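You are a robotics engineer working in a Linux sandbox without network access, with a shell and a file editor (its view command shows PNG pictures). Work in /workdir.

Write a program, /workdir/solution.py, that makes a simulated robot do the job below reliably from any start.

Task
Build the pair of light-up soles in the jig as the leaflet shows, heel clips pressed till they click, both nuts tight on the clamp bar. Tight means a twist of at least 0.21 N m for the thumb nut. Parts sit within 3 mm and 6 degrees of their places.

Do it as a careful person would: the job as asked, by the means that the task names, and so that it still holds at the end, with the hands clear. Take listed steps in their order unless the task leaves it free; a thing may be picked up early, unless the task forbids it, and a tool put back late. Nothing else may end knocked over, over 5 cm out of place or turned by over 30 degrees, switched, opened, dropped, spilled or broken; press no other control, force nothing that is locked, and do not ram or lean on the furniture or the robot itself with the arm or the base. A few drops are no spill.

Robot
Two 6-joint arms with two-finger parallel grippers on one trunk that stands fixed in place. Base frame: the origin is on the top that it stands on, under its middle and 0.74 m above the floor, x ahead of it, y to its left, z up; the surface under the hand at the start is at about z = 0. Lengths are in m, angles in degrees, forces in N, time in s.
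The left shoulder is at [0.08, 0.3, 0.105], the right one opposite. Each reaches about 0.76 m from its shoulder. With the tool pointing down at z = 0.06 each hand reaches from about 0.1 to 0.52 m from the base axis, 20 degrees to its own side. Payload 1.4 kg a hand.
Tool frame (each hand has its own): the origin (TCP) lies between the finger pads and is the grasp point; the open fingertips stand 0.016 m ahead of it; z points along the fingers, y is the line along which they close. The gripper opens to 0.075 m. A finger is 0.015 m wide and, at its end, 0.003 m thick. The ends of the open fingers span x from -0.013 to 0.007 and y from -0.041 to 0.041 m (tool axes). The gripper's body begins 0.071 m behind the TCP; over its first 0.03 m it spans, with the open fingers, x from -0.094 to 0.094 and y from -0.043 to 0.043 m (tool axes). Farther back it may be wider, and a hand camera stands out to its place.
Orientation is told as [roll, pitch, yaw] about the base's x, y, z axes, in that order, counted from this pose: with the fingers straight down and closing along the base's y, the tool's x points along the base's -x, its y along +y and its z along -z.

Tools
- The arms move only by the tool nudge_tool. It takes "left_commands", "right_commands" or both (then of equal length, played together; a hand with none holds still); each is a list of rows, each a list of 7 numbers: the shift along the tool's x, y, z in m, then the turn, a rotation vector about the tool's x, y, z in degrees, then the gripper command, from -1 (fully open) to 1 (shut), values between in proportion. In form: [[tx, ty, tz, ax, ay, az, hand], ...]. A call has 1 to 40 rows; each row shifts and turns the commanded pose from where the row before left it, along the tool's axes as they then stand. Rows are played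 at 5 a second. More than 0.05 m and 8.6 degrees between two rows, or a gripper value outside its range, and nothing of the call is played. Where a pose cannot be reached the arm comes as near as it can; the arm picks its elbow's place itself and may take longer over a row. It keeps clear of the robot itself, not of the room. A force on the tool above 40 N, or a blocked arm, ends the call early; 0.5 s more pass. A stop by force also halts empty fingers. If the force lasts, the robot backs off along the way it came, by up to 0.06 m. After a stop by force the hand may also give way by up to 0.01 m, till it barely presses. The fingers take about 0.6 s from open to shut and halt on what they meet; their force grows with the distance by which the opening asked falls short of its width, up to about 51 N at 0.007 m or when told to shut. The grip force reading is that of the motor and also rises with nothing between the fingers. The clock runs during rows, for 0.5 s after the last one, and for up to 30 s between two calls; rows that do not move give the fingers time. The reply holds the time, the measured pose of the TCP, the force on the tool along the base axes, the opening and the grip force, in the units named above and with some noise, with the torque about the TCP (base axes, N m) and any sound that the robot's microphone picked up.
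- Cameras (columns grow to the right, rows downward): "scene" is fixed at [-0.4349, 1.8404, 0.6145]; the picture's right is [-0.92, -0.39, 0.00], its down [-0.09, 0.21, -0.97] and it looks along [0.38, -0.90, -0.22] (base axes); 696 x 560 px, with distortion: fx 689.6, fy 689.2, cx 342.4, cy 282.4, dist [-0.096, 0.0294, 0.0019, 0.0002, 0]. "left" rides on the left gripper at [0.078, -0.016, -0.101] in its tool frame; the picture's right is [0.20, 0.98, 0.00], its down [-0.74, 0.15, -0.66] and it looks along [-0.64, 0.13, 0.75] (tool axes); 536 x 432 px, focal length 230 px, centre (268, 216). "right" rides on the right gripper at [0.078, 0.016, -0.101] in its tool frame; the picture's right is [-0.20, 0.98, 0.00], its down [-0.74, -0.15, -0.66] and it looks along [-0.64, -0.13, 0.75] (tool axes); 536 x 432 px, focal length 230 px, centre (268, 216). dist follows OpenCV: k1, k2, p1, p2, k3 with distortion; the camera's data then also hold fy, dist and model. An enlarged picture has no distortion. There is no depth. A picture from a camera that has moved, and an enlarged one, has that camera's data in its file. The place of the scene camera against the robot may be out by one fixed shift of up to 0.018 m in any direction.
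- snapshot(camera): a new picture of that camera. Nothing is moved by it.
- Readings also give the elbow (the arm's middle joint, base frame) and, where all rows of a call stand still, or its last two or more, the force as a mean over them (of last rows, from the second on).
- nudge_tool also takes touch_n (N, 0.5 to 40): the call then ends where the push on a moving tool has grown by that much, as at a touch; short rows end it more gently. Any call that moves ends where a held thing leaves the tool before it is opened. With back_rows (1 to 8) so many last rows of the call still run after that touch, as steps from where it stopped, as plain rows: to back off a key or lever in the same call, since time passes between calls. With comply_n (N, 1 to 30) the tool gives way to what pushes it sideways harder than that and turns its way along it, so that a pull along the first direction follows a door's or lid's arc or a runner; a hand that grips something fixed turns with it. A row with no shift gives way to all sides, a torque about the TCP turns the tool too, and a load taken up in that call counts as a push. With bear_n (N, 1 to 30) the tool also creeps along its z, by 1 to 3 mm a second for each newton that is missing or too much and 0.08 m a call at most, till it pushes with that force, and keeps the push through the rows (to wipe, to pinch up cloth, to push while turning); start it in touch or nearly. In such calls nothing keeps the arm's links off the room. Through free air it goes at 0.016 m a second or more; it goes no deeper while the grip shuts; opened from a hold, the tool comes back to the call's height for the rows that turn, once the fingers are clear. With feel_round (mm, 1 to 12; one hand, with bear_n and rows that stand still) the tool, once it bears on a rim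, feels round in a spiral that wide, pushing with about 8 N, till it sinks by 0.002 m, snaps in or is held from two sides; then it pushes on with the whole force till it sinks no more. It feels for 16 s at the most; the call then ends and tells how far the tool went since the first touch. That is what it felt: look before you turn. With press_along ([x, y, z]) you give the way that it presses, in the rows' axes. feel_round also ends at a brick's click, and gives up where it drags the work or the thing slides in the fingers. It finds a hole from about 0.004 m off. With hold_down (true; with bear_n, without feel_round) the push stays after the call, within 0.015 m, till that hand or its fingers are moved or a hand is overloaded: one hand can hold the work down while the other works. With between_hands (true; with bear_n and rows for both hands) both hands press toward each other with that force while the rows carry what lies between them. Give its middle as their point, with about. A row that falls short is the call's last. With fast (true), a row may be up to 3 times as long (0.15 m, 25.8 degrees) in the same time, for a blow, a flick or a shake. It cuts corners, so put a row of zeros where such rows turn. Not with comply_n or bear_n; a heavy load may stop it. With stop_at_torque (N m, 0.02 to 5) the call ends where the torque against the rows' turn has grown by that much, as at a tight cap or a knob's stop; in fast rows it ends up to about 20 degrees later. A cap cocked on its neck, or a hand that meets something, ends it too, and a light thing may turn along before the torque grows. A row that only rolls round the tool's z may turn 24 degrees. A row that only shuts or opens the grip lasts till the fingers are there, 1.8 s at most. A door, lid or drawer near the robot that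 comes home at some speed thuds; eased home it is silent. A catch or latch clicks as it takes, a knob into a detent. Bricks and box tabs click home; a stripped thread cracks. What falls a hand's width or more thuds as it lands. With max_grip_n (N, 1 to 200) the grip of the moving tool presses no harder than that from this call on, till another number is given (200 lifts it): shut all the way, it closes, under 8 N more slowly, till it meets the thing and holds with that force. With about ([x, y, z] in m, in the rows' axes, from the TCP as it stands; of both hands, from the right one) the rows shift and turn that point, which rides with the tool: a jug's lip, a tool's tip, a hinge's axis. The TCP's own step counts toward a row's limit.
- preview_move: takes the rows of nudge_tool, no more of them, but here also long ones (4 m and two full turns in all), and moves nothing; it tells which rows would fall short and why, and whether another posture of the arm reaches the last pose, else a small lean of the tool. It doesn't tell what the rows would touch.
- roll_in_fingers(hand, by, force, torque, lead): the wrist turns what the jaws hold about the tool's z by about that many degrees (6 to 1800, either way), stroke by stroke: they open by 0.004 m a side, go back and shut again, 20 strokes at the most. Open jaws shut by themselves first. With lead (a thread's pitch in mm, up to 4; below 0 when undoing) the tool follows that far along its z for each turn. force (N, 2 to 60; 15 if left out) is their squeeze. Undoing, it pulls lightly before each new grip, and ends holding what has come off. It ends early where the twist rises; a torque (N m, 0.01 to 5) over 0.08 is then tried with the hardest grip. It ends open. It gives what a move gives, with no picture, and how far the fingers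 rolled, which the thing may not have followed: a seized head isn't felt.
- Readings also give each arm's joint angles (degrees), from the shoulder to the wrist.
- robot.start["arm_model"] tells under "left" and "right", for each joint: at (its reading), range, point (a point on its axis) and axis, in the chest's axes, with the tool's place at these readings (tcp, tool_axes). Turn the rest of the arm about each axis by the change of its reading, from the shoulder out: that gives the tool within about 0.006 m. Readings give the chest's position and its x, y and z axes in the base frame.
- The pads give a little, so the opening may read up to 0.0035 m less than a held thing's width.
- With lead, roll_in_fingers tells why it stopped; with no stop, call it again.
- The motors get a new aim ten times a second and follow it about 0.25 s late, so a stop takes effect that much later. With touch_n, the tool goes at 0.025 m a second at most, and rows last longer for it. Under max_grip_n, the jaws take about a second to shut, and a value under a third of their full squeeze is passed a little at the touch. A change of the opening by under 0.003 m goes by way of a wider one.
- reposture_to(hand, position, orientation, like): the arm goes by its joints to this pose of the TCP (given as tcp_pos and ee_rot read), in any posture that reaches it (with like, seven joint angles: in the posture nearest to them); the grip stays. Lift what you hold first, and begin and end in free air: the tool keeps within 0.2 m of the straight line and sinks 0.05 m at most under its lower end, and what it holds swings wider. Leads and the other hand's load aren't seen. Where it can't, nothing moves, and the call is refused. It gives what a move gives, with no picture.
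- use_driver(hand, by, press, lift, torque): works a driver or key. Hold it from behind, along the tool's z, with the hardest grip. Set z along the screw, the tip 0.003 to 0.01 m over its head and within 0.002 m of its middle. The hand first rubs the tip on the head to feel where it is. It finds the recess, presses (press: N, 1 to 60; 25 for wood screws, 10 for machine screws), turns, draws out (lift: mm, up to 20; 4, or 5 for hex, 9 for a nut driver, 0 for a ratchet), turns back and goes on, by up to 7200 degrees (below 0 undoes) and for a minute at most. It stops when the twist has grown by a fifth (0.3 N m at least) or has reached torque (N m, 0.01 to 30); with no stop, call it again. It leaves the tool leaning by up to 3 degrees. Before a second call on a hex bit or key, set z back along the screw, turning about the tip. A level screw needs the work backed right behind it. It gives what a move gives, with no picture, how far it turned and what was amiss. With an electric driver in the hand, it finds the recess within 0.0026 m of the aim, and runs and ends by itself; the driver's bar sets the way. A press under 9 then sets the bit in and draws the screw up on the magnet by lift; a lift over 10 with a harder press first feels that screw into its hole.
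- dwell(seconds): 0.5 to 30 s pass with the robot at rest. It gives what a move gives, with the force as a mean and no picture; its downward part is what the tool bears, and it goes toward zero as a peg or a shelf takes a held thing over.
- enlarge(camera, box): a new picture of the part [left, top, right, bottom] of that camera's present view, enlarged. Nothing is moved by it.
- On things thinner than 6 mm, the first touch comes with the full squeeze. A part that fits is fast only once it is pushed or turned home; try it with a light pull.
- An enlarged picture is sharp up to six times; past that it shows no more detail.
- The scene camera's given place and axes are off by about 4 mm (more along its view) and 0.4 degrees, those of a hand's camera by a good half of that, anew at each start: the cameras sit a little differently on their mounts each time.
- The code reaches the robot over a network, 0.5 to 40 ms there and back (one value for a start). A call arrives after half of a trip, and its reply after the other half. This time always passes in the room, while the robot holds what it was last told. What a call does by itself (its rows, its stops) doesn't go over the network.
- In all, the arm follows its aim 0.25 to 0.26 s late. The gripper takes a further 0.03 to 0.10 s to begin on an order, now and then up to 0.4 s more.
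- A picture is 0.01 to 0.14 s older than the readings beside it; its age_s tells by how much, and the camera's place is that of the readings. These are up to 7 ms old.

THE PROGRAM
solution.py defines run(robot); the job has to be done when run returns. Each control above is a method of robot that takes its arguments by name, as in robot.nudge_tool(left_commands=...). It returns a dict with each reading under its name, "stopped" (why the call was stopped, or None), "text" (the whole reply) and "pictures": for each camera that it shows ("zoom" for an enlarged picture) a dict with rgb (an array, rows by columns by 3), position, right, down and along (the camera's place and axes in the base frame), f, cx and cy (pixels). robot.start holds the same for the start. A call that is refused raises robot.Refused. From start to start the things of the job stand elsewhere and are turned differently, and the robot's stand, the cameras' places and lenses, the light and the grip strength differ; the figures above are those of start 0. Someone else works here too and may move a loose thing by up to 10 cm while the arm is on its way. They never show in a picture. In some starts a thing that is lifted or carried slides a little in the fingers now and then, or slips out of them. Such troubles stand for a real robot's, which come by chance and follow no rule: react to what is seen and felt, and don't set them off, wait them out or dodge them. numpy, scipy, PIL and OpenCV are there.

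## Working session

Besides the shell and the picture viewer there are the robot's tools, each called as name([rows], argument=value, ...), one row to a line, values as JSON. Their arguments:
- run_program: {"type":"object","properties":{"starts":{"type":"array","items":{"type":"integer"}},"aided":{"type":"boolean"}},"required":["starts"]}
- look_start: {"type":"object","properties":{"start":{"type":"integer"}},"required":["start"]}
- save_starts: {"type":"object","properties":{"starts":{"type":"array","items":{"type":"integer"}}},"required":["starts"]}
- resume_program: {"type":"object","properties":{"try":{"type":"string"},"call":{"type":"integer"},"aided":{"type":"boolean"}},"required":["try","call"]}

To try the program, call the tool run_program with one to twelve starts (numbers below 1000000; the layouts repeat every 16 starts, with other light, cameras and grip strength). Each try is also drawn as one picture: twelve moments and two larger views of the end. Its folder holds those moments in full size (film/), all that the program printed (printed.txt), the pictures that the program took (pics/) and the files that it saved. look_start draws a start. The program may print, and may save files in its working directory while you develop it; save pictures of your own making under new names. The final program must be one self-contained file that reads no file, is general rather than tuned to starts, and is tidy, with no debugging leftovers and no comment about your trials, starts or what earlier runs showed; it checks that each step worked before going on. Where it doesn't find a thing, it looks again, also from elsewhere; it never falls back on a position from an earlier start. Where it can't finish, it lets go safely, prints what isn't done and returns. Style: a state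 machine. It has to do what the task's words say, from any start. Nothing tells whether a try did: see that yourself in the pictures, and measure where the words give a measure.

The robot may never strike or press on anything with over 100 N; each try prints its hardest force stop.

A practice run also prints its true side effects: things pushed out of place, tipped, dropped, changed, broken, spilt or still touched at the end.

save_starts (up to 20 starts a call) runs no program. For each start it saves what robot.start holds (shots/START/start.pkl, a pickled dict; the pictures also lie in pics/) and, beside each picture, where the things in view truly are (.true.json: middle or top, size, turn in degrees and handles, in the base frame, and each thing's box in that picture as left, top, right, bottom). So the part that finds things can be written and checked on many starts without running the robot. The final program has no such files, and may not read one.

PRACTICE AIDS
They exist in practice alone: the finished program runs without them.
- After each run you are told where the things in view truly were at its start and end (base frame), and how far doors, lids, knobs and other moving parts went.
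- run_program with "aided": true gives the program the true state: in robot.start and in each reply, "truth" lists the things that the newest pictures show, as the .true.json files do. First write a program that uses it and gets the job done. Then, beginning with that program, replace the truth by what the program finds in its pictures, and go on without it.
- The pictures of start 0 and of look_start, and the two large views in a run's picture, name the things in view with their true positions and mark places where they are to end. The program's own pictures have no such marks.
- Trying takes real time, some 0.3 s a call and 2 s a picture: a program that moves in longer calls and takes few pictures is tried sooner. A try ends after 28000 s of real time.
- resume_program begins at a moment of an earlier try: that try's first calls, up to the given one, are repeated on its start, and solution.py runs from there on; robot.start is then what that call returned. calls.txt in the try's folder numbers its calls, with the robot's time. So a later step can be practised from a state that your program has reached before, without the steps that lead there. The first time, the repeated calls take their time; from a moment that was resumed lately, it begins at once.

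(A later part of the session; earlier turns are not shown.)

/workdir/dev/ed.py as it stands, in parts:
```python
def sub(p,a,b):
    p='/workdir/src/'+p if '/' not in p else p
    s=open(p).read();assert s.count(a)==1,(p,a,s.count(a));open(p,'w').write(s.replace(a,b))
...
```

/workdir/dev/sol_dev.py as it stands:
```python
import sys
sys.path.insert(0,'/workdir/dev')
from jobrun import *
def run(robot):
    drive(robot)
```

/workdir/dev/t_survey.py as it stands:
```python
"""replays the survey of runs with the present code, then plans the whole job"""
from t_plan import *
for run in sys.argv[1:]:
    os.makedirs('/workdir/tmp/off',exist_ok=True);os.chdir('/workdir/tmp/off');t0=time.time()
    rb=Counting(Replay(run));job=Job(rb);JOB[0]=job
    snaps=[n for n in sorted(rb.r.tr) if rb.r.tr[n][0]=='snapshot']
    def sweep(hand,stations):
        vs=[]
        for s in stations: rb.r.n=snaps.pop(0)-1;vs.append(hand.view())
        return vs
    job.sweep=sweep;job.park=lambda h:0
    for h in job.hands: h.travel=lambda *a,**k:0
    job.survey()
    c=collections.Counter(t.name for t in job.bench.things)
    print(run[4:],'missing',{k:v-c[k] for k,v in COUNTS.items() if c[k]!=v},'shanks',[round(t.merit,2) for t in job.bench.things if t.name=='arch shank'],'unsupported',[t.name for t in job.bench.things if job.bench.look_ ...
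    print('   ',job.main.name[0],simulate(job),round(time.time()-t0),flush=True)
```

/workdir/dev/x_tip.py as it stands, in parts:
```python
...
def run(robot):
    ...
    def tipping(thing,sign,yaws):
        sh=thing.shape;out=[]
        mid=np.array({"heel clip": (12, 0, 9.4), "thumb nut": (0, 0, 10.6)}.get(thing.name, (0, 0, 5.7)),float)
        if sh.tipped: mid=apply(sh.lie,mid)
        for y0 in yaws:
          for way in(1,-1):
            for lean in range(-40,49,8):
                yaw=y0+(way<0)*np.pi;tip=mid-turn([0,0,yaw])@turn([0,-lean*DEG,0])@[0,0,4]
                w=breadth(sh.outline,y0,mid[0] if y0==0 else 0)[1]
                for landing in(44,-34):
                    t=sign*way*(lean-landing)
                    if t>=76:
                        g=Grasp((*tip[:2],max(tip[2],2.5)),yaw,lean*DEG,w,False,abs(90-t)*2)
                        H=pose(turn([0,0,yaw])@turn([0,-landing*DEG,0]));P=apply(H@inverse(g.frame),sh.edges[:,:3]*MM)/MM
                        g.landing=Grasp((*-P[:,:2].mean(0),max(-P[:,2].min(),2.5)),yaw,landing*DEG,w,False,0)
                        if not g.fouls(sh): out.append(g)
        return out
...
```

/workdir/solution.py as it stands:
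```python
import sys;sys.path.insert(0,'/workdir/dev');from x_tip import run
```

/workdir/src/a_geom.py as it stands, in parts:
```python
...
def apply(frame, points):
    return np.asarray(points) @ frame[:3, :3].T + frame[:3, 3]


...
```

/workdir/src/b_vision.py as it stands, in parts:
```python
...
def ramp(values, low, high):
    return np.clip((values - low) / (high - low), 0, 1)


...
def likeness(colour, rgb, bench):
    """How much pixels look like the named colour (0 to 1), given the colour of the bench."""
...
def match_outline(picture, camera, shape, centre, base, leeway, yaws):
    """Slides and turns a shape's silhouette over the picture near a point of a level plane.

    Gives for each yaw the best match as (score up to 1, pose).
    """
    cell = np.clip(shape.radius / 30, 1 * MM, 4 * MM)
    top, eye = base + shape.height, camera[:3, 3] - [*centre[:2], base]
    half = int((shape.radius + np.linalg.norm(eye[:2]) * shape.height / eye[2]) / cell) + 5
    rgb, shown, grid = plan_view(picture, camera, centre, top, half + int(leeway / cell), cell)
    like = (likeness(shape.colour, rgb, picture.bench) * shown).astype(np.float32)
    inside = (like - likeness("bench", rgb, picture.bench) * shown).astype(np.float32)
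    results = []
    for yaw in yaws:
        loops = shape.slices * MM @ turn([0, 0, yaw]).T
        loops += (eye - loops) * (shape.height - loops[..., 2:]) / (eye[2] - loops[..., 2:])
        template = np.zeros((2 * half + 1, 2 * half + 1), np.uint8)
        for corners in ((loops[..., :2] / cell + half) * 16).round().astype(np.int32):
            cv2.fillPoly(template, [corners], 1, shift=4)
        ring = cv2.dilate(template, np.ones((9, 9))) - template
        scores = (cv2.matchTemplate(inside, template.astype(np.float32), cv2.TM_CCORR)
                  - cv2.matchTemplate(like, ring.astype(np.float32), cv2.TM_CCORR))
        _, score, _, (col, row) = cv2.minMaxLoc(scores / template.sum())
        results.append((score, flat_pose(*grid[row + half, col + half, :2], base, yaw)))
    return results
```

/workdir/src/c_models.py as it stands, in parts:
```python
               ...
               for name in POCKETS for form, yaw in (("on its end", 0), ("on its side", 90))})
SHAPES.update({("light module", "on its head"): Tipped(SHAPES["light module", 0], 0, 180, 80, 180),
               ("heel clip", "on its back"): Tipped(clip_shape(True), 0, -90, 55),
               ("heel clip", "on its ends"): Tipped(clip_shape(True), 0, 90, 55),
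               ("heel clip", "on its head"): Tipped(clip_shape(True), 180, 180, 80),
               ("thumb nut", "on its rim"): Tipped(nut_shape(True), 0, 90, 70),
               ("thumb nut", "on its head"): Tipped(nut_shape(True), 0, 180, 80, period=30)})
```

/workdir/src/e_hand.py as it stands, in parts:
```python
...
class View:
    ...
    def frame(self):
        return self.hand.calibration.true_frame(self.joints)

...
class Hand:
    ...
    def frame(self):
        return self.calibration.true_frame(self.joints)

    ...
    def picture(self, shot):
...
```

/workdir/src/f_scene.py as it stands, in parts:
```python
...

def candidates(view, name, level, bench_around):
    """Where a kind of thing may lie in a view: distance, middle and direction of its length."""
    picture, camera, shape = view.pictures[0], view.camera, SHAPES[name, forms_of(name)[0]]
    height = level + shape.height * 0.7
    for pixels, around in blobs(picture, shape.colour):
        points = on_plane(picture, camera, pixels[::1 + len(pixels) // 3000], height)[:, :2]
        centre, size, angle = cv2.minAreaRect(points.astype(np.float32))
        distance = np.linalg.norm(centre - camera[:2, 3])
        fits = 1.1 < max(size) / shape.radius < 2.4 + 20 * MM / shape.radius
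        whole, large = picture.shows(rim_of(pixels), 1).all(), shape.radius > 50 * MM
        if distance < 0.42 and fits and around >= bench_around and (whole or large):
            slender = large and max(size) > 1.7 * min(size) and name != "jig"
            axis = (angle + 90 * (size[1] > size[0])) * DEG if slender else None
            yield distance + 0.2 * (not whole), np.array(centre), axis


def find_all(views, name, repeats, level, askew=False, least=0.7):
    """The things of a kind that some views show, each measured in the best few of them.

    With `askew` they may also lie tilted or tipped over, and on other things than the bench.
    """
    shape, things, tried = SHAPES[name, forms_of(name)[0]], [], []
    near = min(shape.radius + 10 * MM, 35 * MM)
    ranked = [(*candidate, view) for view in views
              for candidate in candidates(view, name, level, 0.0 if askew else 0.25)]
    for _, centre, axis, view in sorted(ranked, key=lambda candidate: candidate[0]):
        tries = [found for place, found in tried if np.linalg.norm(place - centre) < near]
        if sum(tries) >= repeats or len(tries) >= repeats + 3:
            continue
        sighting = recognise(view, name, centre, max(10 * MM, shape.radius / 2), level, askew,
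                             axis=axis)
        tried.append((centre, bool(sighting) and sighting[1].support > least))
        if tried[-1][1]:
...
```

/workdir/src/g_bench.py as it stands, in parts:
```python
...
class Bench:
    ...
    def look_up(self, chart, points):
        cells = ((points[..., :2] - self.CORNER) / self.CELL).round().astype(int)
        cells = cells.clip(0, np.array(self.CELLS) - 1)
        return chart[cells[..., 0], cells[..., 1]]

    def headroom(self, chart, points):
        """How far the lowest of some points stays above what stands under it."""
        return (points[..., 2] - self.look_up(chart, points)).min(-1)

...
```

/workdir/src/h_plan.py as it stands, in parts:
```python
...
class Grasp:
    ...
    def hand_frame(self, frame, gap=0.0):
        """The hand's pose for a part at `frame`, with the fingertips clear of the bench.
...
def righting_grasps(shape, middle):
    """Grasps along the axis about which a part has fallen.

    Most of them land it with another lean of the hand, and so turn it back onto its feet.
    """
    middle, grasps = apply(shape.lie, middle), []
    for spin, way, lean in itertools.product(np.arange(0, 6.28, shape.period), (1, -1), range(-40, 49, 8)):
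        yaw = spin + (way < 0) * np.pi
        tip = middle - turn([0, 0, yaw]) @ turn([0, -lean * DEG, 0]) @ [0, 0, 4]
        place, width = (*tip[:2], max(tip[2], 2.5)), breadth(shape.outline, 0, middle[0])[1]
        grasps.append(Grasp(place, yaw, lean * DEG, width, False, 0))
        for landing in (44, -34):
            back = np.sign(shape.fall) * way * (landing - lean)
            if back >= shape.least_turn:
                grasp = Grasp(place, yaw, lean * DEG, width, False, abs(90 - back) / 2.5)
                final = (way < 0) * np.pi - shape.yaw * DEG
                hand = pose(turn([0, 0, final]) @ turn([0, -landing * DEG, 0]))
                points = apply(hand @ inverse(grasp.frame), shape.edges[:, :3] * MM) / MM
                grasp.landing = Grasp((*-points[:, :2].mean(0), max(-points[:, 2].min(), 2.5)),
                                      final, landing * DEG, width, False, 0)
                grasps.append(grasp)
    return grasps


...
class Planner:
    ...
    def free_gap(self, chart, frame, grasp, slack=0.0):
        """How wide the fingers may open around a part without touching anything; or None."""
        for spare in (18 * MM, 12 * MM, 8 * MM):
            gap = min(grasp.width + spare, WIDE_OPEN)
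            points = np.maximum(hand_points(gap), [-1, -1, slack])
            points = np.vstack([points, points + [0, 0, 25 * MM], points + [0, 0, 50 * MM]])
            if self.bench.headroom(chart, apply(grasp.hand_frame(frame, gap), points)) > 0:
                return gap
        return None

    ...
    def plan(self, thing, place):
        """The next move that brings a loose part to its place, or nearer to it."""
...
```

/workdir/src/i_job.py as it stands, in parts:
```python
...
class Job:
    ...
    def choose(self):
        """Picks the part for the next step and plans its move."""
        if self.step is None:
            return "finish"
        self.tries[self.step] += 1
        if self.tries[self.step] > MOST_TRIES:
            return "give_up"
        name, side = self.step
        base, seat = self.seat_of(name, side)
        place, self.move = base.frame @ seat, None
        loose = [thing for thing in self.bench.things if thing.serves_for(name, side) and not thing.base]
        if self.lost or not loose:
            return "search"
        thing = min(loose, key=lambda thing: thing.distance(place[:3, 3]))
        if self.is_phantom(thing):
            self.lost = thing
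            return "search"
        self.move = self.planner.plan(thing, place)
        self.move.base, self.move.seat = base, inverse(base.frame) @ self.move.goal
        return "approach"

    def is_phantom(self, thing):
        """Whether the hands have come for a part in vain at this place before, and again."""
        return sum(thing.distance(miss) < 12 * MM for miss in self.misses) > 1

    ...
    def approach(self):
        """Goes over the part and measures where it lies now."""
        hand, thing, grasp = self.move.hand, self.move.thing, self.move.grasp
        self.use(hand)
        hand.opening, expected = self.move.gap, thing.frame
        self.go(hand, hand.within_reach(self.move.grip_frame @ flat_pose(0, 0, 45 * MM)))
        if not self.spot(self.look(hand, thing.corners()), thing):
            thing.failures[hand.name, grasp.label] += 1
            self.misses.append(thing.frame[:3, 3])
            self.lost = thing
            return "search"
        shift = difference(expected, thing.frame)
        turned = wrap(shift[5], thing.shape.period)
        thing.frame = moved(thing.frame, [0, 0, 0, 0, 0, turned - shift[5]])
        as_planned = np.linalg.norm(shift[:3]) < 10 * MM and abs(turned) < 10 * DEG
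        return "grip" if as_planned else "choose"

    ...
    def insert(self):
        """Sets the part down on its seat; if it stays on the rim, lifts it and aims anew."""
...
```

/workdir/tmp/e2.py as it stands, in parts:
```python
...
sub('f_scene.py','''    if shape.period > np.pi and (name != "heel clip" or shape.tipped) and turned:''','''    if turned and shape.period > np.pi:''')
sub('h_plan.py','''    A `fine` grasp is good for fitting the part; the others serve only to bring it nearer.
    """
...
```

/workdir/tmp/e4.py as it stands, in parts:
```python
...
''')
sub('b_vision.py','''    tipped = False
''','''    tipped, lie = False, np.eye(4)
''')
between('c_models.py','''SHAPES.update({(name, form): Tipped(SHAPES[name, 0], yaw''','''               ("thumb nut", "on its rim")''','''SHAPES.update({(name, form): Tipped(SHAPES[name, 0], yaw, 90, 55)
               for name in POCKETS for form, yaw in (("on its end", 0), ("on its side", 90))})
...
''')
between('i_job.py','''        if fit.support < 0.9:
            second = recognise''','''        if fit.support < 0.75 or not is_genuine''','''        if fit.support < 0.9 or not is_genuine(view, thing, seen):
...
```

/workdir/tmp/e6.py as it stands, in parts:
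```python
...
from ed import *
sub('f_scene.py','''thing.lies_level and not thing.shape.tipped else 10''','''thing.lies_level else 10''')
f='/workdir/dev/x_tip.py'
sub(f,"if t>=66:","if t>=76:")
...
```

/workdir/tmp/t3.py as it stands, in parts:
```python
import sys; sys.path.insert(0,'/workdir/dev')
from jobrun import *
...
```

View /workdir/tmp/a.png

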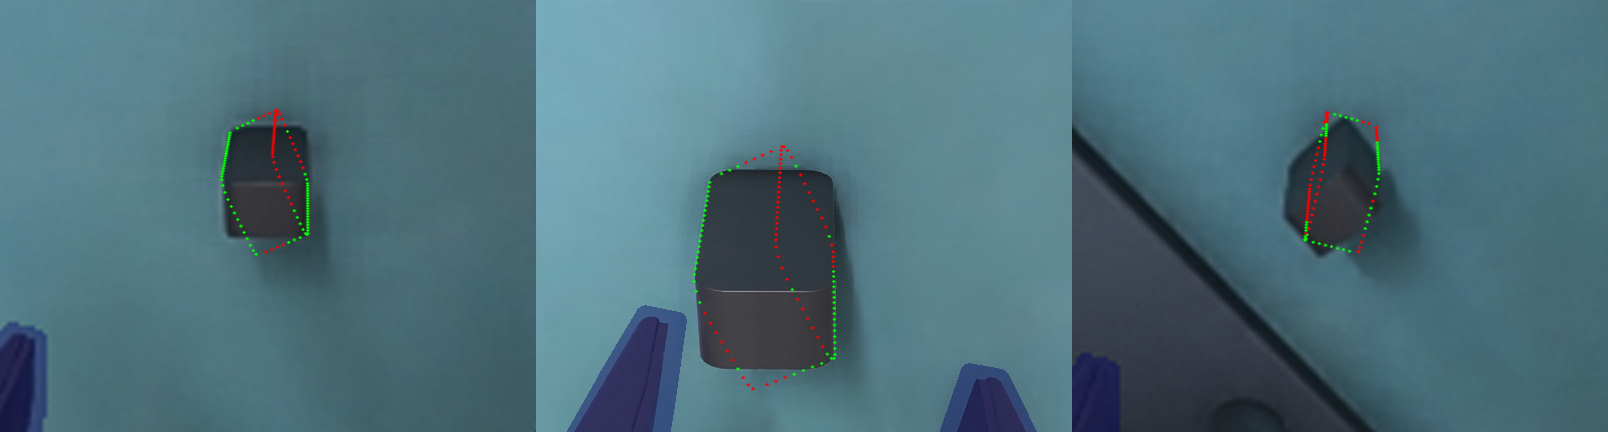

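```bash
cd /workdir; cat > tmp/e7.py <<'EOF'
import sys;sys.path.insert(0,'/workdir/dev')
from ed import *
sub('b_vision.py','''    inside = (like - likeness("bench", rgb, picture.bench) * shown).astype(np.float32)
''','''    if shape.tipped and shape.colour == "black":
        like = np.maximum(like, ramp(rgb[..., 1] / float(picture.bench[1]), 0.6, 0.5) * shown)
    inside = (like - likeness("bench", rgb, picture.bench) * (1 - like) * shown).astype(np.float32)
''')
sub('f_scene.py','def candidates(view, name, level, bench_around):','def candidates(view, name, level, askew):')
sub('f_scene.py','''        fits = 1.1 < max(size)''','''        fits = (0.6 if askew else 1.1) < max(size)''')
sub('f_scene.py','around >= bench_around and','(askew or around >= 0.25) and')
sub('f_scene.py','''    ranked = [(*candidate, view) for view in views
              for candidate in candidates(view, name, level, 0.0 if askew else 0.25)]''','''    ranked = [(*found, view) for view in views for found in candidates(view, name, level, askew)]''')
# margins
sub('h_plan.py','range(-40, 49, 8)','range(-32, 49, 8)')
sub('h_plan.py','(44, -34)','(46, -32)')
sub('c_models.py','0, 180, 80, 180)','0, 180, 78, 180)')
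sub('c_models.py','180, 180, 80)','180, 180, 78)')
sub('c_models.py','0, 180, 80, period=30)','0, 180, 78, 30)')
sub('h_plan.py','''            if self.bench.headroom(chart, apply(grasp.hand_frame(frame, gap), points)) > 0:
                return gap
''','''            placed = apply(grasp.hand_frame(frame, gap), points)
            heights = self.bench.look_up(chart, placed)
            if np.all(placed[:, 2] > heights + 0.07 * (heights > 0) * (points[:, 2] - slack)):
                return gap
''')
sub('h_plan.py','''        """How wide the fingers may open around a part without touching anything; or None."""''','''        """How wide the fingers may open around a part without touching anything; or None.

        The farther a point of the hand is from the fingertips, the more room it is given.
        """''')
sub('i_job.py','''        self.move = self.planner.plan(thing, place)
''','''        try:
            self.move = self.planner.plan(thing, place)
        except Trouble:
            self.miss(thing)
            raise
''')
sub('i_job.py','''            self.misses.append(thing.frame[:3, 3])
            self.lost = thing
            return "search"
''','''            self.miss(thing)
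            return "search"
''')
sub('i_job.py','''    def is_phantom(self, thing):''','''    def miss(self, thing):
        self.misses.append(thing.frame[:3, 3])
        self.lost = thing

    def is_phantom(self, thing):''')
sub('/workdir/dev/x_tip.py','range(-40,49,8)','range(-32,49,8)')
sub('/workdir/dev/x_tip.py','in(44,-34)','in(48,-32)')
EOF
python3 tmp/e7.py; sed -i 's/candidates(v,.arch shank.,0,0)/candidates(v,"arch shank",0,True)/' tmp/t3.py; python3 tmp/t3.py | grep -v side; python3 tmp/t8.py 036_start99 571_search | tail -5; python3 tmp/t8.py 036_start96 581_search | tail -5
```

```text
[array([366.1, 139.1]), array([398.2, 231.4]), array([ 432.3, -195.5])]
583 0 0 -0.19 [357. 141. 170.] 0.44 0.4 [354.64 142.75  -0.16   0.01  -0.1  163.74] False
583 0 on its end 0.8 [356. 143. 160.] 0.96 0.96 [356.36 142.01  -0.49  -0.29   0.02 162.08] True
583 0 on its end 0.8 [356. 143. -20.] 0.98 0.98 [356.36 141.99  -0.53  -0.03  -0.19 -18.02] True
[array([399.5, 231.9]), array([371.8, 137.5])]
580 1 0 0.01 [362. 141. 160.] 0.33 0.36 [360.09 141.5    0.01  -0.01  -0.14 164.91] False
580 1 on its end 0.83 [356. 143. 160.] 0.93 0.93 [356.85 142.13  -0.69   0.27  -0.05 163.69] True
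580 1 on its end 0.83 [356. 143. -20.] 0.93 0.92 [356.85 142.15  -0.7    0.07   0.21 -16.13] True
[array([272.1,  28.6]), array([357.6, -87.1])]
573 0 0 -0.38 [267.  35. 130.] 0.22 0.35 [262.26  35.74  -0.06   0.01   0.02 129.39] False
573 0 on its end 0.68 [265.  36.   0.] 0.76 0.78 [264.12  35.11  -0.34  -0.17  -0.    -0.34] True
573 0 on its end 0.68 [265.  36. 180.] 0.78 0.78 [264.14  35.12  -0.38  -0.13   0.28 179.46] True
  rec 573 [266.7  33.6] 0.018000000000000002 None
  rec 573 [345.  -72.4] 0.018000000000000002 None
  rec 573 [261.3  38.6] 0.036000000000000004 None
  rec 573 [332.4 -57.6] 0.036000000000000004 None
573 [264.01  35.28   0.     0.     0.   179.58] True left [-2.12  0.   14.48  0.   32.    0.  ] [266.13  35.26  14.48 -49.5    0.18 172.64] 0.03587400054931641 0.0 [268.  36.   0.   0.   0.   0.]
  rec 583 [642.7 358.1] 0.018000000000000002 None
  rec 583 [352.6 144.1] 0.036000000000000004 None
  rec 583 [379.3 220.7] 0.036000000000000004 None
  rec 583 [609.7 340.6] 0.036000000000000004 None
583 [356.07 142.08   0.     0.     0.   -18.25] True left [-1.1   0.   14.03  0.   16.    0.  ] [355.02 142.42  14.03   2.55  15.86 -18.14] 0.03587400054931641 0.0 [348.  36.   0.   0.   0. -75.]
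```

```bash
cd /workdir; cat dev/t_plan.py; grep -n "\.side" dev/t_plan.py; cd dev; (python3 t_survey.py 033_start8{0,1,2,3,4,5,6,7} > ../tmp/sv1.txt 2>&1 &); timeout 575 python3 t_survey.py 034_start{88,89,90,91,92,93} > ../tmp/sv2.txt 2>&1; cat ../tmp/sv1.txt ../tmp/sv2.txt | cut -c1-330
```

```text
from jobrun import *
import glob
Hand.clears_itself=lambda h,f: np.linalg.norm((f@[0,0,.13,1])[:2]-h.foot[:2])>.16
def simulate(job):
    out=[]
    for step in STEPS:
        s=step[0].split()[-1][:3]+':'
        for hop in range(4):
            try: job.choose()
            except Trouble as e: s+=f' FAIL({e})';return ' '.join(out+[s])
            m=job.move;lean=tilt_of(m.grasp.frame)/DEG
            s+=m.hand.name[0]+(f'{lean:.0f}' if lean>1 else '')+('' if m.final else '>')+(f'g{(m.gap-m.grasp.width)*1e3:.0f}' if m.gap-m.grasp.width<.011 else '')
            m.thing.frame=m.goal
            if m.final: m.thing.base,m.thing.seat=m.base,m.seat;job.built[step]=m.thing;break
        else: return ' '.join(out+[s,'LOOP'])
        out.append(s)
    return ' '.join(out)
if __name__=='__main__':
  for run in sys.argv[1:]:
    R=Replay.__new__(Replay);R.start=None
    r,job=restore(R,sorted(glob.glob(f'/workdir/runs/{run}/ck_*choose.pkl'),key=lambda f:int(f.split('_')[-2]))[0]);job.tries=collections.Counter();job.lost=None;t0=time.time()
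    print(run[4:],job.main.name[0],simulate(job),round(time.time()-t0))
start80 missing {} shanks [np.float64(0.99), np.float64(0.98)] unsupported []
    r out:r out:r mid:l>r mid:r mod:l12>r mod:r10>r pad:l>r pad:r8>r sha:l>r sha:r cli:r>rg8 cli:l24>rg8 ins:l>r ins:r bar:r nut:l>r nut:r 107
start81 missing {} shanks [np.float64(0.98), np.float64(0.95)] unsupported []
    l out:l out:l mid:l mid:l mod:l mod:l8>l pad:l pad:l44>l sha:l sha:l cli:l36>lg8 cli:r>lg8 ins:l ins:r10>l bar:l nut:l nut:l 81
start82 missing {} shanks [np.float64(0.98), np.float64(0.95)] unsupported []
    l out:l out:l mid:l mid:l mod:l mod:r>l pad:l pad:r>l sha:l sha:r>l cli:l20>lg8 cli:r>lg8 ins:l ins:r>l bar:l nut:l20>l nut:l 77
start83 missing {} shanks [np.float64(1.0), np.float64(0.98)] unsupported []
    r out:r out:r mid:r mid:r mod:l>r mod:r pad:l16>r pad:r sha:l>r sha:r cli:l>rg8 cli:rg8 ins:l20>r ins:r bar:r nut:l>r nut:r 82
start84 missing {} shanks [np.float64(0.98), np.float64(0.91)] unsupported []
    r out:r out:r mid:l>r mid:r mod:l>r mod:r pad:l>r pad:r sha:l>r sha:r cli:l>rg8 cli:r>rg8 ins:l10>r ins:r bar:r nut:l>r nut:r 91
start85 missing {} shanks [np.float64(0.99), np.float64(0.97)] unsupported []
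    l out:l out:l mid:l mid:l mod:l28>l mod:r>l pad:l pad:r>l sha:l sha:l cli:l36>lg8 cli:r>lg8 ins:l ins:r20>l bar:l nut:l nut:l 78
start88 missing {} shanks [np.float64(0.89), np.float64(0.98)] unsupported []
    r out:r8>r out:r mid:r mid:r mod:l>r mod:r8>r pad:r pad:r sha:l>r sha:r cli:l>rg8 cli:rg8 ins:l>r ins:r bar:r nut:r nut:l>r 99
start89 missing {} shanks [np.float64(0.98), np.float64(0.94)] unsupported []
    r out:r>g8r out:r mid:r>r mid:r mod:r mod:l>r pad:l10>r pad:r sha:l>r sha:r cli:l>rg8 cli:r>rg8 ins:l>r ins:r bar:r nut:l40>r nut:r 97
start90 missing {} shanks [np.float64(0.96), np.float64(0.87)] unsupported []
    r out:r out:r mid:l>r mid:r mod:l10>r mod:r20>r pad:l>r pad:r sha:l>r sha:r cli:l>rg8 cli:r>rg8 ins:l>r ins:r bar:r nut:l>r nut:r 79
start91 missing {} shanks [np.float64(0.99), np.float64(0.88)] unsupported []
    l out:l out:l mid:l mid:l mod:l mod:l44>l pad:l pad:l24>l sha:l sha:l cli:l32>lg8 cli:r>lg8 ins:l>l ins:r>l bar:l nut:l nut:r20>l 61
start92 missing {} shanks [np.float64(0.96), np.float64(0.87)] unsupported []
    r out:r out:r mid:l>r mid:r mod:l12>r mod:r20>r pad:l>r pad:r sha:l>r sha:r cli:l12>rg8 cli:rg8 ins:l>r ins:r bar:r nut:r nut:l>r 94
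start93 missing {} shanks [np.float64(0.99), np.float64(0.97)] unsupported []
    r out:r out:r mid:r>r mid:r mod:l>r mod:r pad:l>r pad:r sha:r sha:r cli:l>rg8 cli:r16>rg8 ins:l>r ins:r bar:r nut:l>r nut:r 94
```

```bash
cd /workdir; sleep 150; tail -4 tmp/sv1.txt | cut -c1-200; cp dev/sol_dev.py solution.py; cp -r src bak/src8
```

```text
start86 missing {} shanks [np.float64(0.96), np.float64(0.98)] unsupported []
    l out:l out:l mid:l>l mid:l mod:l28>l mod:r>l pad:l16>l pad:r>l sha:l sha:l cli:l32>lg8 cli:r>lg8 ins:l ins:r>l bar:l nut:l nut:r>l 77
start87 missing {} shanks [np.float64(0.89), np.float64(0.9)] unsupported []
    r out:r out:r mid:r>r mid:r mod:r mod:r pad:l>r pad:r sha:l>r sha:r cli:r>rg8 cli:l>rg8 ins:l>r ins:r bar:r nut:l20>r nut:r 75
```

run_program(starts=[100,101,102,103,104,105,106,107])

```text
start 100: the program ran to its end; ended at 1447 s after 913 calls; force stops 0; side effects: none; picture: runs/037_start100/film.png
truly, at the start (base frame, m): lilac outsole middle [0.255, -0.354, 0.006], turned -86.0 degrees; white midsole middle [0.245, 0.157, 0.012], turned -93.0 degrees; light module middle [0.449, 0.162, 0.006], turned -165.0 degrees; arch shank middle [0.429, 0.112, 0.006], turned -89.0 degrees; gel pad middle [0.441, 0.044, 0.006], turned 60.0 degrees; pink insole middle [0.213, 0.27, 0.02], turned -84.0 degrees; lilac outsole middle [0.255, 0.054, 0.006], turned -93.0 degrees; white midsole middle [0.262, -0.458, 0.012], turned -84.0 degrees; light module middle [0.491, -0.431, 0.006], turned -22.0 degrees; arch shank middle [0.428, -0.344, 0.006], turned -88.0 degrees; gel pad middle [0.412, -0.659, 0.006], turned 107.0 degrees; pink insole middle [0.278, -0.56, 0.02], turned -86.0 degrees; clamp bar middle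 [0.45, -0.161, 0.006], turned -87.0 degrees; heel clip middle [0.506, 0.319, 0.01], turned 121.0 degrees; thumb nut middle [0.521, 0.238, 0.008], turned -100.0 degrees; heel clip middle [0.476, -0.558, 0.01], turned -63.0 degrees
truly, at the end (base frame, m): lilac outsole middle [0.28, -0.095, 0.018], turned -89.0 degrees; white midsole middle [0.28, -0.095, 0.027], turned -89.0 degrees; pink insole middle [0.28, -0.095, 0.038], turned -89.0 degrees; lilac outsole middle [0.28, -0.204, 0.018], turned -89.0 degrees; white midsole middle [0.28, -0.204, 0.027], turned -89.0 degrees; pink insole middle [0.281, -0.204, 0.038], turned -88.0 degrees; clamp bar middle [0.314, -0.151, 0.046], turned -90.0 degrees; heel clip middle [0.213, -0.097, 0.038], turned -92.0 degrees; thumb nut middle [0.315, -0.028, 0.06], turned -119.0 degrees; heel clip middle [0.213, -0.205, 0.038], turned -89.0 degrees; thumb nut middle [0.315, -0.272, 0.06], turned 147.0 degrees; insole rest middle [0.278, -0.56, 0.009], turned -86.0 degrees; insole rest middle [0.213, 0.269, 0.009], turned -84.0 degrees
Both soles are built and clamped.

start 101: the program ran to its end; ended at 1456 s after 904 calls; force stops 0; side effects: none; picture: runs/037_start101/film.png
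truly, at the start (base frame, m): lilac outsole middle [0.255, 0.046, 0.006], turned -86.0 degrees; white midsole middle [0.244, 0.561, 0.012], turned -92.0 degrees; light module middle [0.58, 0.493, 0.006], turned 19.0 degrees; arch shank middle [0.345, 0.478, 0.006], turned -81.0 degrees; gel pad middle [0.473, 0.492, 0.006], turned -4.0 degrees; pink insole middle [0.134, 0.681, 0.02], turned -65.0 degrees; lilac outsole middle [0.215, 0.463, 0.006], turned -90.0 degrees; white midsole middle [0.268, -0.06, 0.012], turned -91.0 degrees; light module middle [0.46, -0.105, 0.006], turned -164.0 degrees; arch shank middle [0.415, 0.002, 0.006], turned -109.0 degrees; gel pad middle [0.298, -0.189, 0.006], turned 92.0 degrees; pink insole middle [0.169, -0.182, 0.02], turned -73.0 degrees; clamp bar middle [0.428, 0.303, 0.006], turned -82.0 degrees; heel clip middle [0.536, 0.661, 0.01], turned -98.0 degrees; thumb nut middle [0.399, 0.65, 0.008], turned -80.0 degrees; heel clip middle [0.382, -0.158, 0.01], turned -161.0 degrees
truly, at the end (base frame, m): lilac outsole middle [0.28, 0.305, 0.018], turned -90.0 degrees; white midsole middle [0.28, 0.304, 0.027], turned -90.0 degrees; pink insole middle [0.28, 0.305, 0.038], turned -90.0 degrees; lilac outsole middle [0.279, 0.195, 0.018], turned -90.0 degrees; white midsole middle [0.279, 0.195, 0.027], turned -90.0 degrees; pink insole middle [0.279, 0.196, 0.038], turned -90.0 degrees; clamp bar middle [0.315, 0.249, 0.046], turned -90.0 degrees; heel clip middle [0.213, 0.304, 0.038], turned -89.0 degrees; thumb nut middle [0.315, 0.372, 0.06], turned 106.0 degrees; heel clip middle [0.212, 0.195, 0.038], turned -89.0 degrees; thumb nut middle [0.315, 0.128, 0.06], turned 25.0 degrees; insole rest middle [0.135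, 0.681, 0.009], turned -65.0 degrees; insole rest middle [0.169, -0.181, 0.009], turned -73.0 degrees
grip: the fingers missed the light module
fit: the left arm was stopped: stopped in row 9 (left hand): the held thing left the tool; the commanded pose is now the measured one
fit: the left arm was stopped: stopped in row 1 (left hand): the held thing left the tool; the commanded pose is now the measured one
Both soles are built and clamped.

start 102: the program ran to its end; ended at 1454 s after 882 calls; force stops 0; side effects: none; picture: runs/037_start102/film.png
truly, at the start (base frame, m): lilac outsole middle [0.215, 0.045, 0.006], turned -90.0 degrees; white midsole middle [0.24, 0.543, 0.012], turned 86.0 degrees; light module middle [0.565, 0.498, 0.006], turned 148.0 degrees; arch shank middle [0.368, 0.502, 0.006], turned -54.0 degrees; gel pad middle [0.231, 0.77, 0.006], turned 17.0 degrees; pink insole middle [0.267, 0.658, 0.02], turned -89.0 degrees; lilac outsole middle [0.15, 0.433, 0.006], turned 81.0 degrees; white midsole middle [0.17, -0.046, 0.012], turned -91.0 degrees; light module middle [0.447, -0.067, 0.006], turned 89.0 degrees; arch shank middle [0.368, 0.028, 0.006], turned -64.0 degrees; gel pad middle [0.373, -0.234, 0.006], turned 9.0 degrees; pink insole middle [0.248, -0.201, 0.02], turned -87.0 degrees; clamp bar middle [0.438, 0.269, 0.006], turned -89.0 degrees; heel clip middle [0.506, 0.672, 0.01], turned -73.0 degrees; thumb nut middle [0.441, 0.455, 0.008], turned 45.0 degrees; heel clip middle [0.46, -0.2, 0.01], turned -152.0 degrees
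truly, at the end (base frame, m): lilac outsole middle [0.278, 0.304, 0.018], turned -90.0 degrees; white midsole middle [0.278, 0.304, 0.027], turned -90.0 degrees; pink insole middle [0.277, 0.304, 0.038], turned -90.0 degrees; lilac outsole middle [0.28, 0.196, 0.018], turned -90.0 degrees; white midsole middle [0.279, 0.196, 0.027], turned -90.0 degrees; pink insole middle [0.279, 0.197, 0.038], turned -90.0 degrees; clamp bar middle [0.315, 0.251, 0.046], turned 90.0 degrees; heel clip middle [0.211, 0.304, 0.038], turned -90.0 degrees; thumb nut middle [0.315, 0.372, 0.06], turned -16.0 degrees; heel clip middle [0.213, 0.196, 0.038], turned -89.0 degrees; thumb nut middle [0.315, 0.128, 0.06], turned -1.0 degrees; insole rest middle [0.267, 0.658, 0.009], turned -89.0 degrees; insole rest middle [0.248, -0.201, 0.009], turned -87.0 degrees
fit: the left arm was stopped: stopped in row 9 (left hand): the held thing left the tool; the commanded pose is now the measured one
Both soles are built and clamped.

start 103: the program ran to its end; ended at 1399 s after 888 calls; force stops 0; side effects: none; picture: runs/037_start103/film.png
truly, at the start (base frame, m): lilac outsole middle [0.254, -0.354, 0.006], turned -86.0 degrees; white midsole middle [0.245, 0.164, 0.012], turned -89.0 degrees; light module middle [0.421, 0.001, 0.006], turned 5.0 degrees; arch shank middle [0.471, 0.07, 0.006], turned -98.0 degrees; gel pad middle [0.441, 0.228, 0.006], turned -169.0 degrees; pink insole middle [0.255, 0.256, 0.02], turned -90.0 degrees; lilac outsole middle [0.255, 0.054, 0.006], turned -93.0 degrees; white midsole middle [0.277, -0.46, 0.012], turned -89.0 degrees; light module middle [0.368, -0.587, 0.006], turned 51.0 degrees; arch shank middle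 [0.403, -0.354, 0.006], turned -105.0 degrees; gel pad middle [0.404, -0.484, 0.006], turned -91.0 degrees; pink insole middle [0.196, -0.588, 0.02], turned -61.0 degrees; clamp bar middle [0.428, -0.18, 0.006], turned -88.0 degrees; heel clip middle [0.454, 0.381, 0.01], turned -109.0 degrees; thumb nut middle [0.579, 0.109, 0.008], turned -65.0 degrees; heel clip middle [0.477, -0.555, 0.01], turned 83.0 degrees
truly, at the end (base frame, m): lilac outsole middle [0.28, -0.097, 0.018], turned -89.0 degrees; white midsole middle [0.28, -0.097, 0.027], turned -90.0 degrees; pink insole middle [0.28, -0.098, 0.038], turned -90.0 degrees; lilac outsole middle [0.28, -0.205, 0.018], turned -90.0 degrees; white midsole middle [0.28, -0.205, 0.027], turned -90.0 degrees; pink insole middle [0.279, -0.206, 0.038], turned -90.0 degrees; clamp bar middle [0.314, -0.151, 0.046], turned -90.0 degrees; heel clip middle [0.213, -0.204, 0.038], turned -91.0 degrees; thumb nut middle [0.315, -0.028, 0.06], turned -80.0 degrees; heel clip middle [0.213, -0.098, 0.038], turned -90.0 degrees; thumb nut middle [0.315, -0.272, 0.06], turned 169.0 degrees; insole rest middle [0.196, -0.588, 0.009], turned -61.0 degrees; insole rest middle [0.255, 0.255, 0.009], turned -90.0 degrees
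Both soles are built and clamped.

start 104: the program ran to its end; ended at 1602 s after 1109 calls; force stops 0; side effects: none; picture: runs/037_start104/film.png
truly, at the start (base frame, m): lilac outsole middle [0.243, -0.351, 0.006], turned 97.0 degrees; white midsole middle [0.203, 0.151, 0.012], turned -89.0 degrees; light module middle [0.478, 0.132, 0.006], turned 179.0 degrees; arch shank middle [0.404, 0.088, 0.006], turned -68.0 degrees; gel pad middle [0.447, -0.044, 0.006], turned -126.0 degrees; pink insole middle [0.299, 0.293, 0.02], turned -119.0 degrees; lilac outsole middle [0.246, 0.052, 0.006], turned -91.0 degrees; white midsole middle [0.232, -0.463, 0.012], turned -89.0 degrees; light module middle [0.506, -0.462, 0.006], turned 23.0 degrees; arch shank middle [0.389, -0.42, 0.006], turned -88.0 degrees; gel pad middle [0.374, -0.615, 0.006], turned 80.0 degrees; pink insole middle [0.169, -0.572, 0.02], turned -84.0 degrees; clamp bar middle [0.456, -0.228, 0.006], turned -95.0 degrees; heel clip middle [0.41, 0.173, 0.01], turned -105.0 degrees; thumb nut middle [0.558, 0.215, 0.008], turned 93.0 degrees; heel clip middle [0.382, -0.501, 0.01], turned -13.0 degrees
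truly, at the end (base frame, m): lilac outsole middle [0.28, -0.095, 0.018], turned -90.0 degrees; white midsole middle [0.28, -0.096, 0.027], turned -90.0 degrees; pink insole middle [0.281, -0.097, 0.038], turned -89.0 degrees; lilac outsole middle [0.28, -0.205, 0.018], turned -90.0 degrees; white midsole middle [0.281, -0.205, 0.027], turned -90.0 degrees; pink insole middle [0.281, -0.206, 0.038], turned -91.0 degrees; clamp bar middle [0.315, -0.149, 0.046], turned -90.0 degrees; heel clip middle [0.213, -0.096, 0.038], turned -91.0 degrees; thumb nut middle [0.315, -0.272, 0.06], turned -146.0 degrees; heel clip middle [0.214, -0.204, 0.038], turned -92.0 degrees; thumb nut middle [0.315, -0.028, 0.06], turned -115.0 degrees; insole rest middle [0.169, -0.572, 0.009], turned -84.0 degrees; insole rest middle [0.298, 0.292, 0.009], turned -119.0 degrees
insert: the midsole does not go in
Both soles are built and clamped.

start 105: the program ran to its end; ended at 1439 s after 978 calls; force stops 0; side effects: none; picture: runs/037_start105/film.png
truly, at the start (base frame, m): lilac outsole middle [0.203, -0.335, 0.006], turned 89.0 degrees; white midsole middle [0.251, 0.162, 0.012], turned -89.0 degrees; light module middle [0.486, 0.112, 0.006], turned -129.0 degrees; arch shank middle [0.409, 0.114, 0.006], turned -72.0 degrees; gel pad middle [0.218, 0.35, 0.006], turned -72.0 degrees; pink insole middle [0.267, 0.256, 0.02], turned -91.0 degrees; lilac outsole middle [0.226, 0.059, 0.006], turned -89.0 degrees; white midsole middle [0.227, -0.467, 0.012], turned -96.0 degrees; light module middle [0.376, -0.358, 0.006], turned 0.0 degrees; arch shank middle [0.392, -0.437, 0.006], turned -76.0 degrees; gel pad middle [0.319, -0.597, 0.006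], turned -17.0 degrees; pink insole middle [0.184, -0.569, 0.02], turned -91.0 degrees; clamp bar middle [0.427, -0.16, 0.006], turned 87.0 degrees; heel clip middle [0.525, 0.192, 0.01], turned 77.0 degrees; thumb nut middle [0.617, 0.058, 0.008], turned -162.0 degrees; heel clip middle [0.491, -0.469, 0.01], turned 30.0 degrees
truly, at the end (base frame, m): lilac outsole middle [0.279, -0.095, 0.018], turned -90.0 degrees; white midsole middle [0.279, -0.095, 0.027], turned -90.0 degrees; pink insole middle [0.278, -0.094, 0.038], turned -90.0 degrees; lilac outsole middle [0.28, -0.205, 0.018], turned -90.0 degrees; white midsole middle [0.279, -0.205, 0.027], turned -90.0 degrees; pink insole middle [0.278, -0.205, 0.038], turned -90.0 degrees; clamp bar middle [0.315, -0.15, 0.046], turned 90.0 degrees; heel clip middle [0.212, -0.095, 0.038], turned -90.0 degrees; thumb nut middle [0.315, -0.028, 0.06], turned 168.0 degrees; heel clip middle [0.213, -0.204, 0.038], turned -90.0 degrees; thumb nut middle [0.315, -0.272, 0.06], turned -84.0 degrees; insole rest middle [0.184, -0.568, 0.009], turned -91.0 degrees; insole rest middle [0.267, 0.255, 0.009], turned -91.0 degrees
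Both soles are built and clamped.

start 106: the program ran to its end; ended at 1583 s after 969 calls; force stops 0; side effects: none; picture: runs/037_start106/film.png
truly, at the start (base frame, m): lilac outsole middle [0.292, -0.352, 0.006], turned -90.0 degrees; white midsole middle [0.258, 0.166, 0.012], turned -94.0 degrees; light module middle [0.56, 0.125, 0.006], turned 136.0 degrees; arch shank middle [0.48, 0.091, 0.006], turned -128.0 degrees; gel pad middle [0.433, 0.345, 0.006], turned 105.0 degrees; pink insole middle [0.269, 0.302, 0.02], turned -126.0 degrees; lilac outsole middle [0.305, 0.054, 0.006], turned -93.0 degrees; white midsole middle [0.32, -0.465, 0.012], turned -90.0 degrees; light module middle [0.541, -0.555, 0.006], turned 51.0 degrees; arch shank middle [0.53, -0.406, 0.006], turned -104.0 degrees; gel pad middle [0.474, -0.575, 0.006], turned -32.0 degrees; pink insole middle [0.228, -0.593, 0.02], turned -58.0 degrees; clamp bar middle [0.49, -0.087, 0.006], turned 82.0 degrees; heel clip middle [0.419, 0.265, 0.01], turned -70.0 degrees; heel clip middle [0.399, -0.697, 0.01], turned -35.0 degrees; thumb nut middle [0.522, -0.457, 0.008], turned 63.0 degrees
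truly, at the end (base frame, m): lilac outsole middle [0.33, -0.094, 0.018], turned -91.0 degrees; white midsole middle [0.331, -0.094, 0.027], turned -91.0 degrees; pink insole middle [0.331, -0.093, 0.038], turned -91.0 degrees; lilac outsole middle [0.33, -0.205, 0.018], turned -90.0 degrees; white midsole middle [0.33, -0.205, 0.027], turned -90.0 degrees; pink insole middle [0.33, -0.206, 0.038], turned -90.0 degrees; clamp bar middle [0.366, -0.15, 0.046], turned 90.0 degrees; heel clip middle [0.264, -0.093, 0.038], turned -92.0 degrees; thumb nut middle [0.365, -0.028, 0.06], turned 155.0 degrees; heel clip middle [0.264, -0.205, 0.038], turned -91.0 degrees; thumb nut middle [0.365, -0.272, 0.06], turned 178.0 degrees; insole rest middle [0.228, -0.593, 0.009], turned -58.0 degrees; insole rest middle [0.269, 0.302, 0.009], turned -126.0 degrees
fit: the right arm was stopped: stopped in row 9 (right hand): the held thing left the tool; the commanded pose is now the measured one
Both soles are built and clamped.

start 107: the program ran to its end; ended at 1316 s after 818 calls; force stops 0; side effects: none; picture: runs/037_start107/film.png
truly, at the start (base frame, m): lilac outsole middle [0.236, 0.099, 0.006], turned -93.0 degrees; white midsole middle [0.368, 0.628, 0.012], turned -93.0 degrees; light module middle [0.492, 0.783, 0.006], turned -66.0 degrees; arch shank middle [0.487, 0.434, 0.006], turned -112.0 degrees; gel pad middle [0.18, 0.666, 0.006], turned -110.0 degrees; pink insole middle [0.317, 0.72, 0.02], turned -90.0 degrees; lilac outsole middle [0.305, 0.504, 0.006], turned -93.0 degrees; white midsole middle [0.21, -0.029, 0.012], turned -92.0 degrees; light module middle [0.391, -0.038, 0.006], turned 151.0 degrees;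 arch shank middle [0.408, 0.028, 0.006], turned -69.0 degrees; gel pad middle [0.536, 0.026, 0.006], turned -103.0 degrees; pink insole middle [0.305, -0.154, 0.02], turned -109.0 degrees; clamp bar middle [0.48, 0.214, 0.006], turned -89.0 degrees; heel clip middle [0.549, 0.631, 0.01], turned -13.0 degrees; thumb nut middle [0.509, 0.497, 0.008], turned 93.0 degrees; heel clip middle [0.533, -0.22, 0.01], turned 63.0 degrees
truly, at the end (base frame, m): lilac outsole middle [0.329, 0.355, 0.018], turned -89.0 degrees; white midsole middle [0.328, 0.355, 0.027], turned -89.0 degrees; pink insole middle [0.327, 0.355, 0.038], turned -89.0 degrees; lilac outsole middle [0.329, 0.246, 0.018], turned -90.0 degrees; white midsole middle [0.329, 0.246, 0.027], turned -90.0 degrees; pink insole middle [0.328, 0.247, 0.038], turned -90.0 degrees; clamp bar middle [0.365, 0.301, 0.046], turned 90.0 degrees; heel clip middle [0.261, 0.353, 0.038], turned -89.0 degrees; thumb nut middle [0.365, 0.422, 0.06], turned -46.0 degrees; heel clip middle [0.262, 0.247, 0.038], turned -90.0 degrees; thumb nut middle [0.365, 0.178, 0.06], turned -135.0 degrees; insole rest middle [0.317, 0.719, 0.009], turned -90.0 degrees; insole rest middle [0.305, -0.153, 0.009], turned -109.0 degrees
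Both soles are built and clamped.
```

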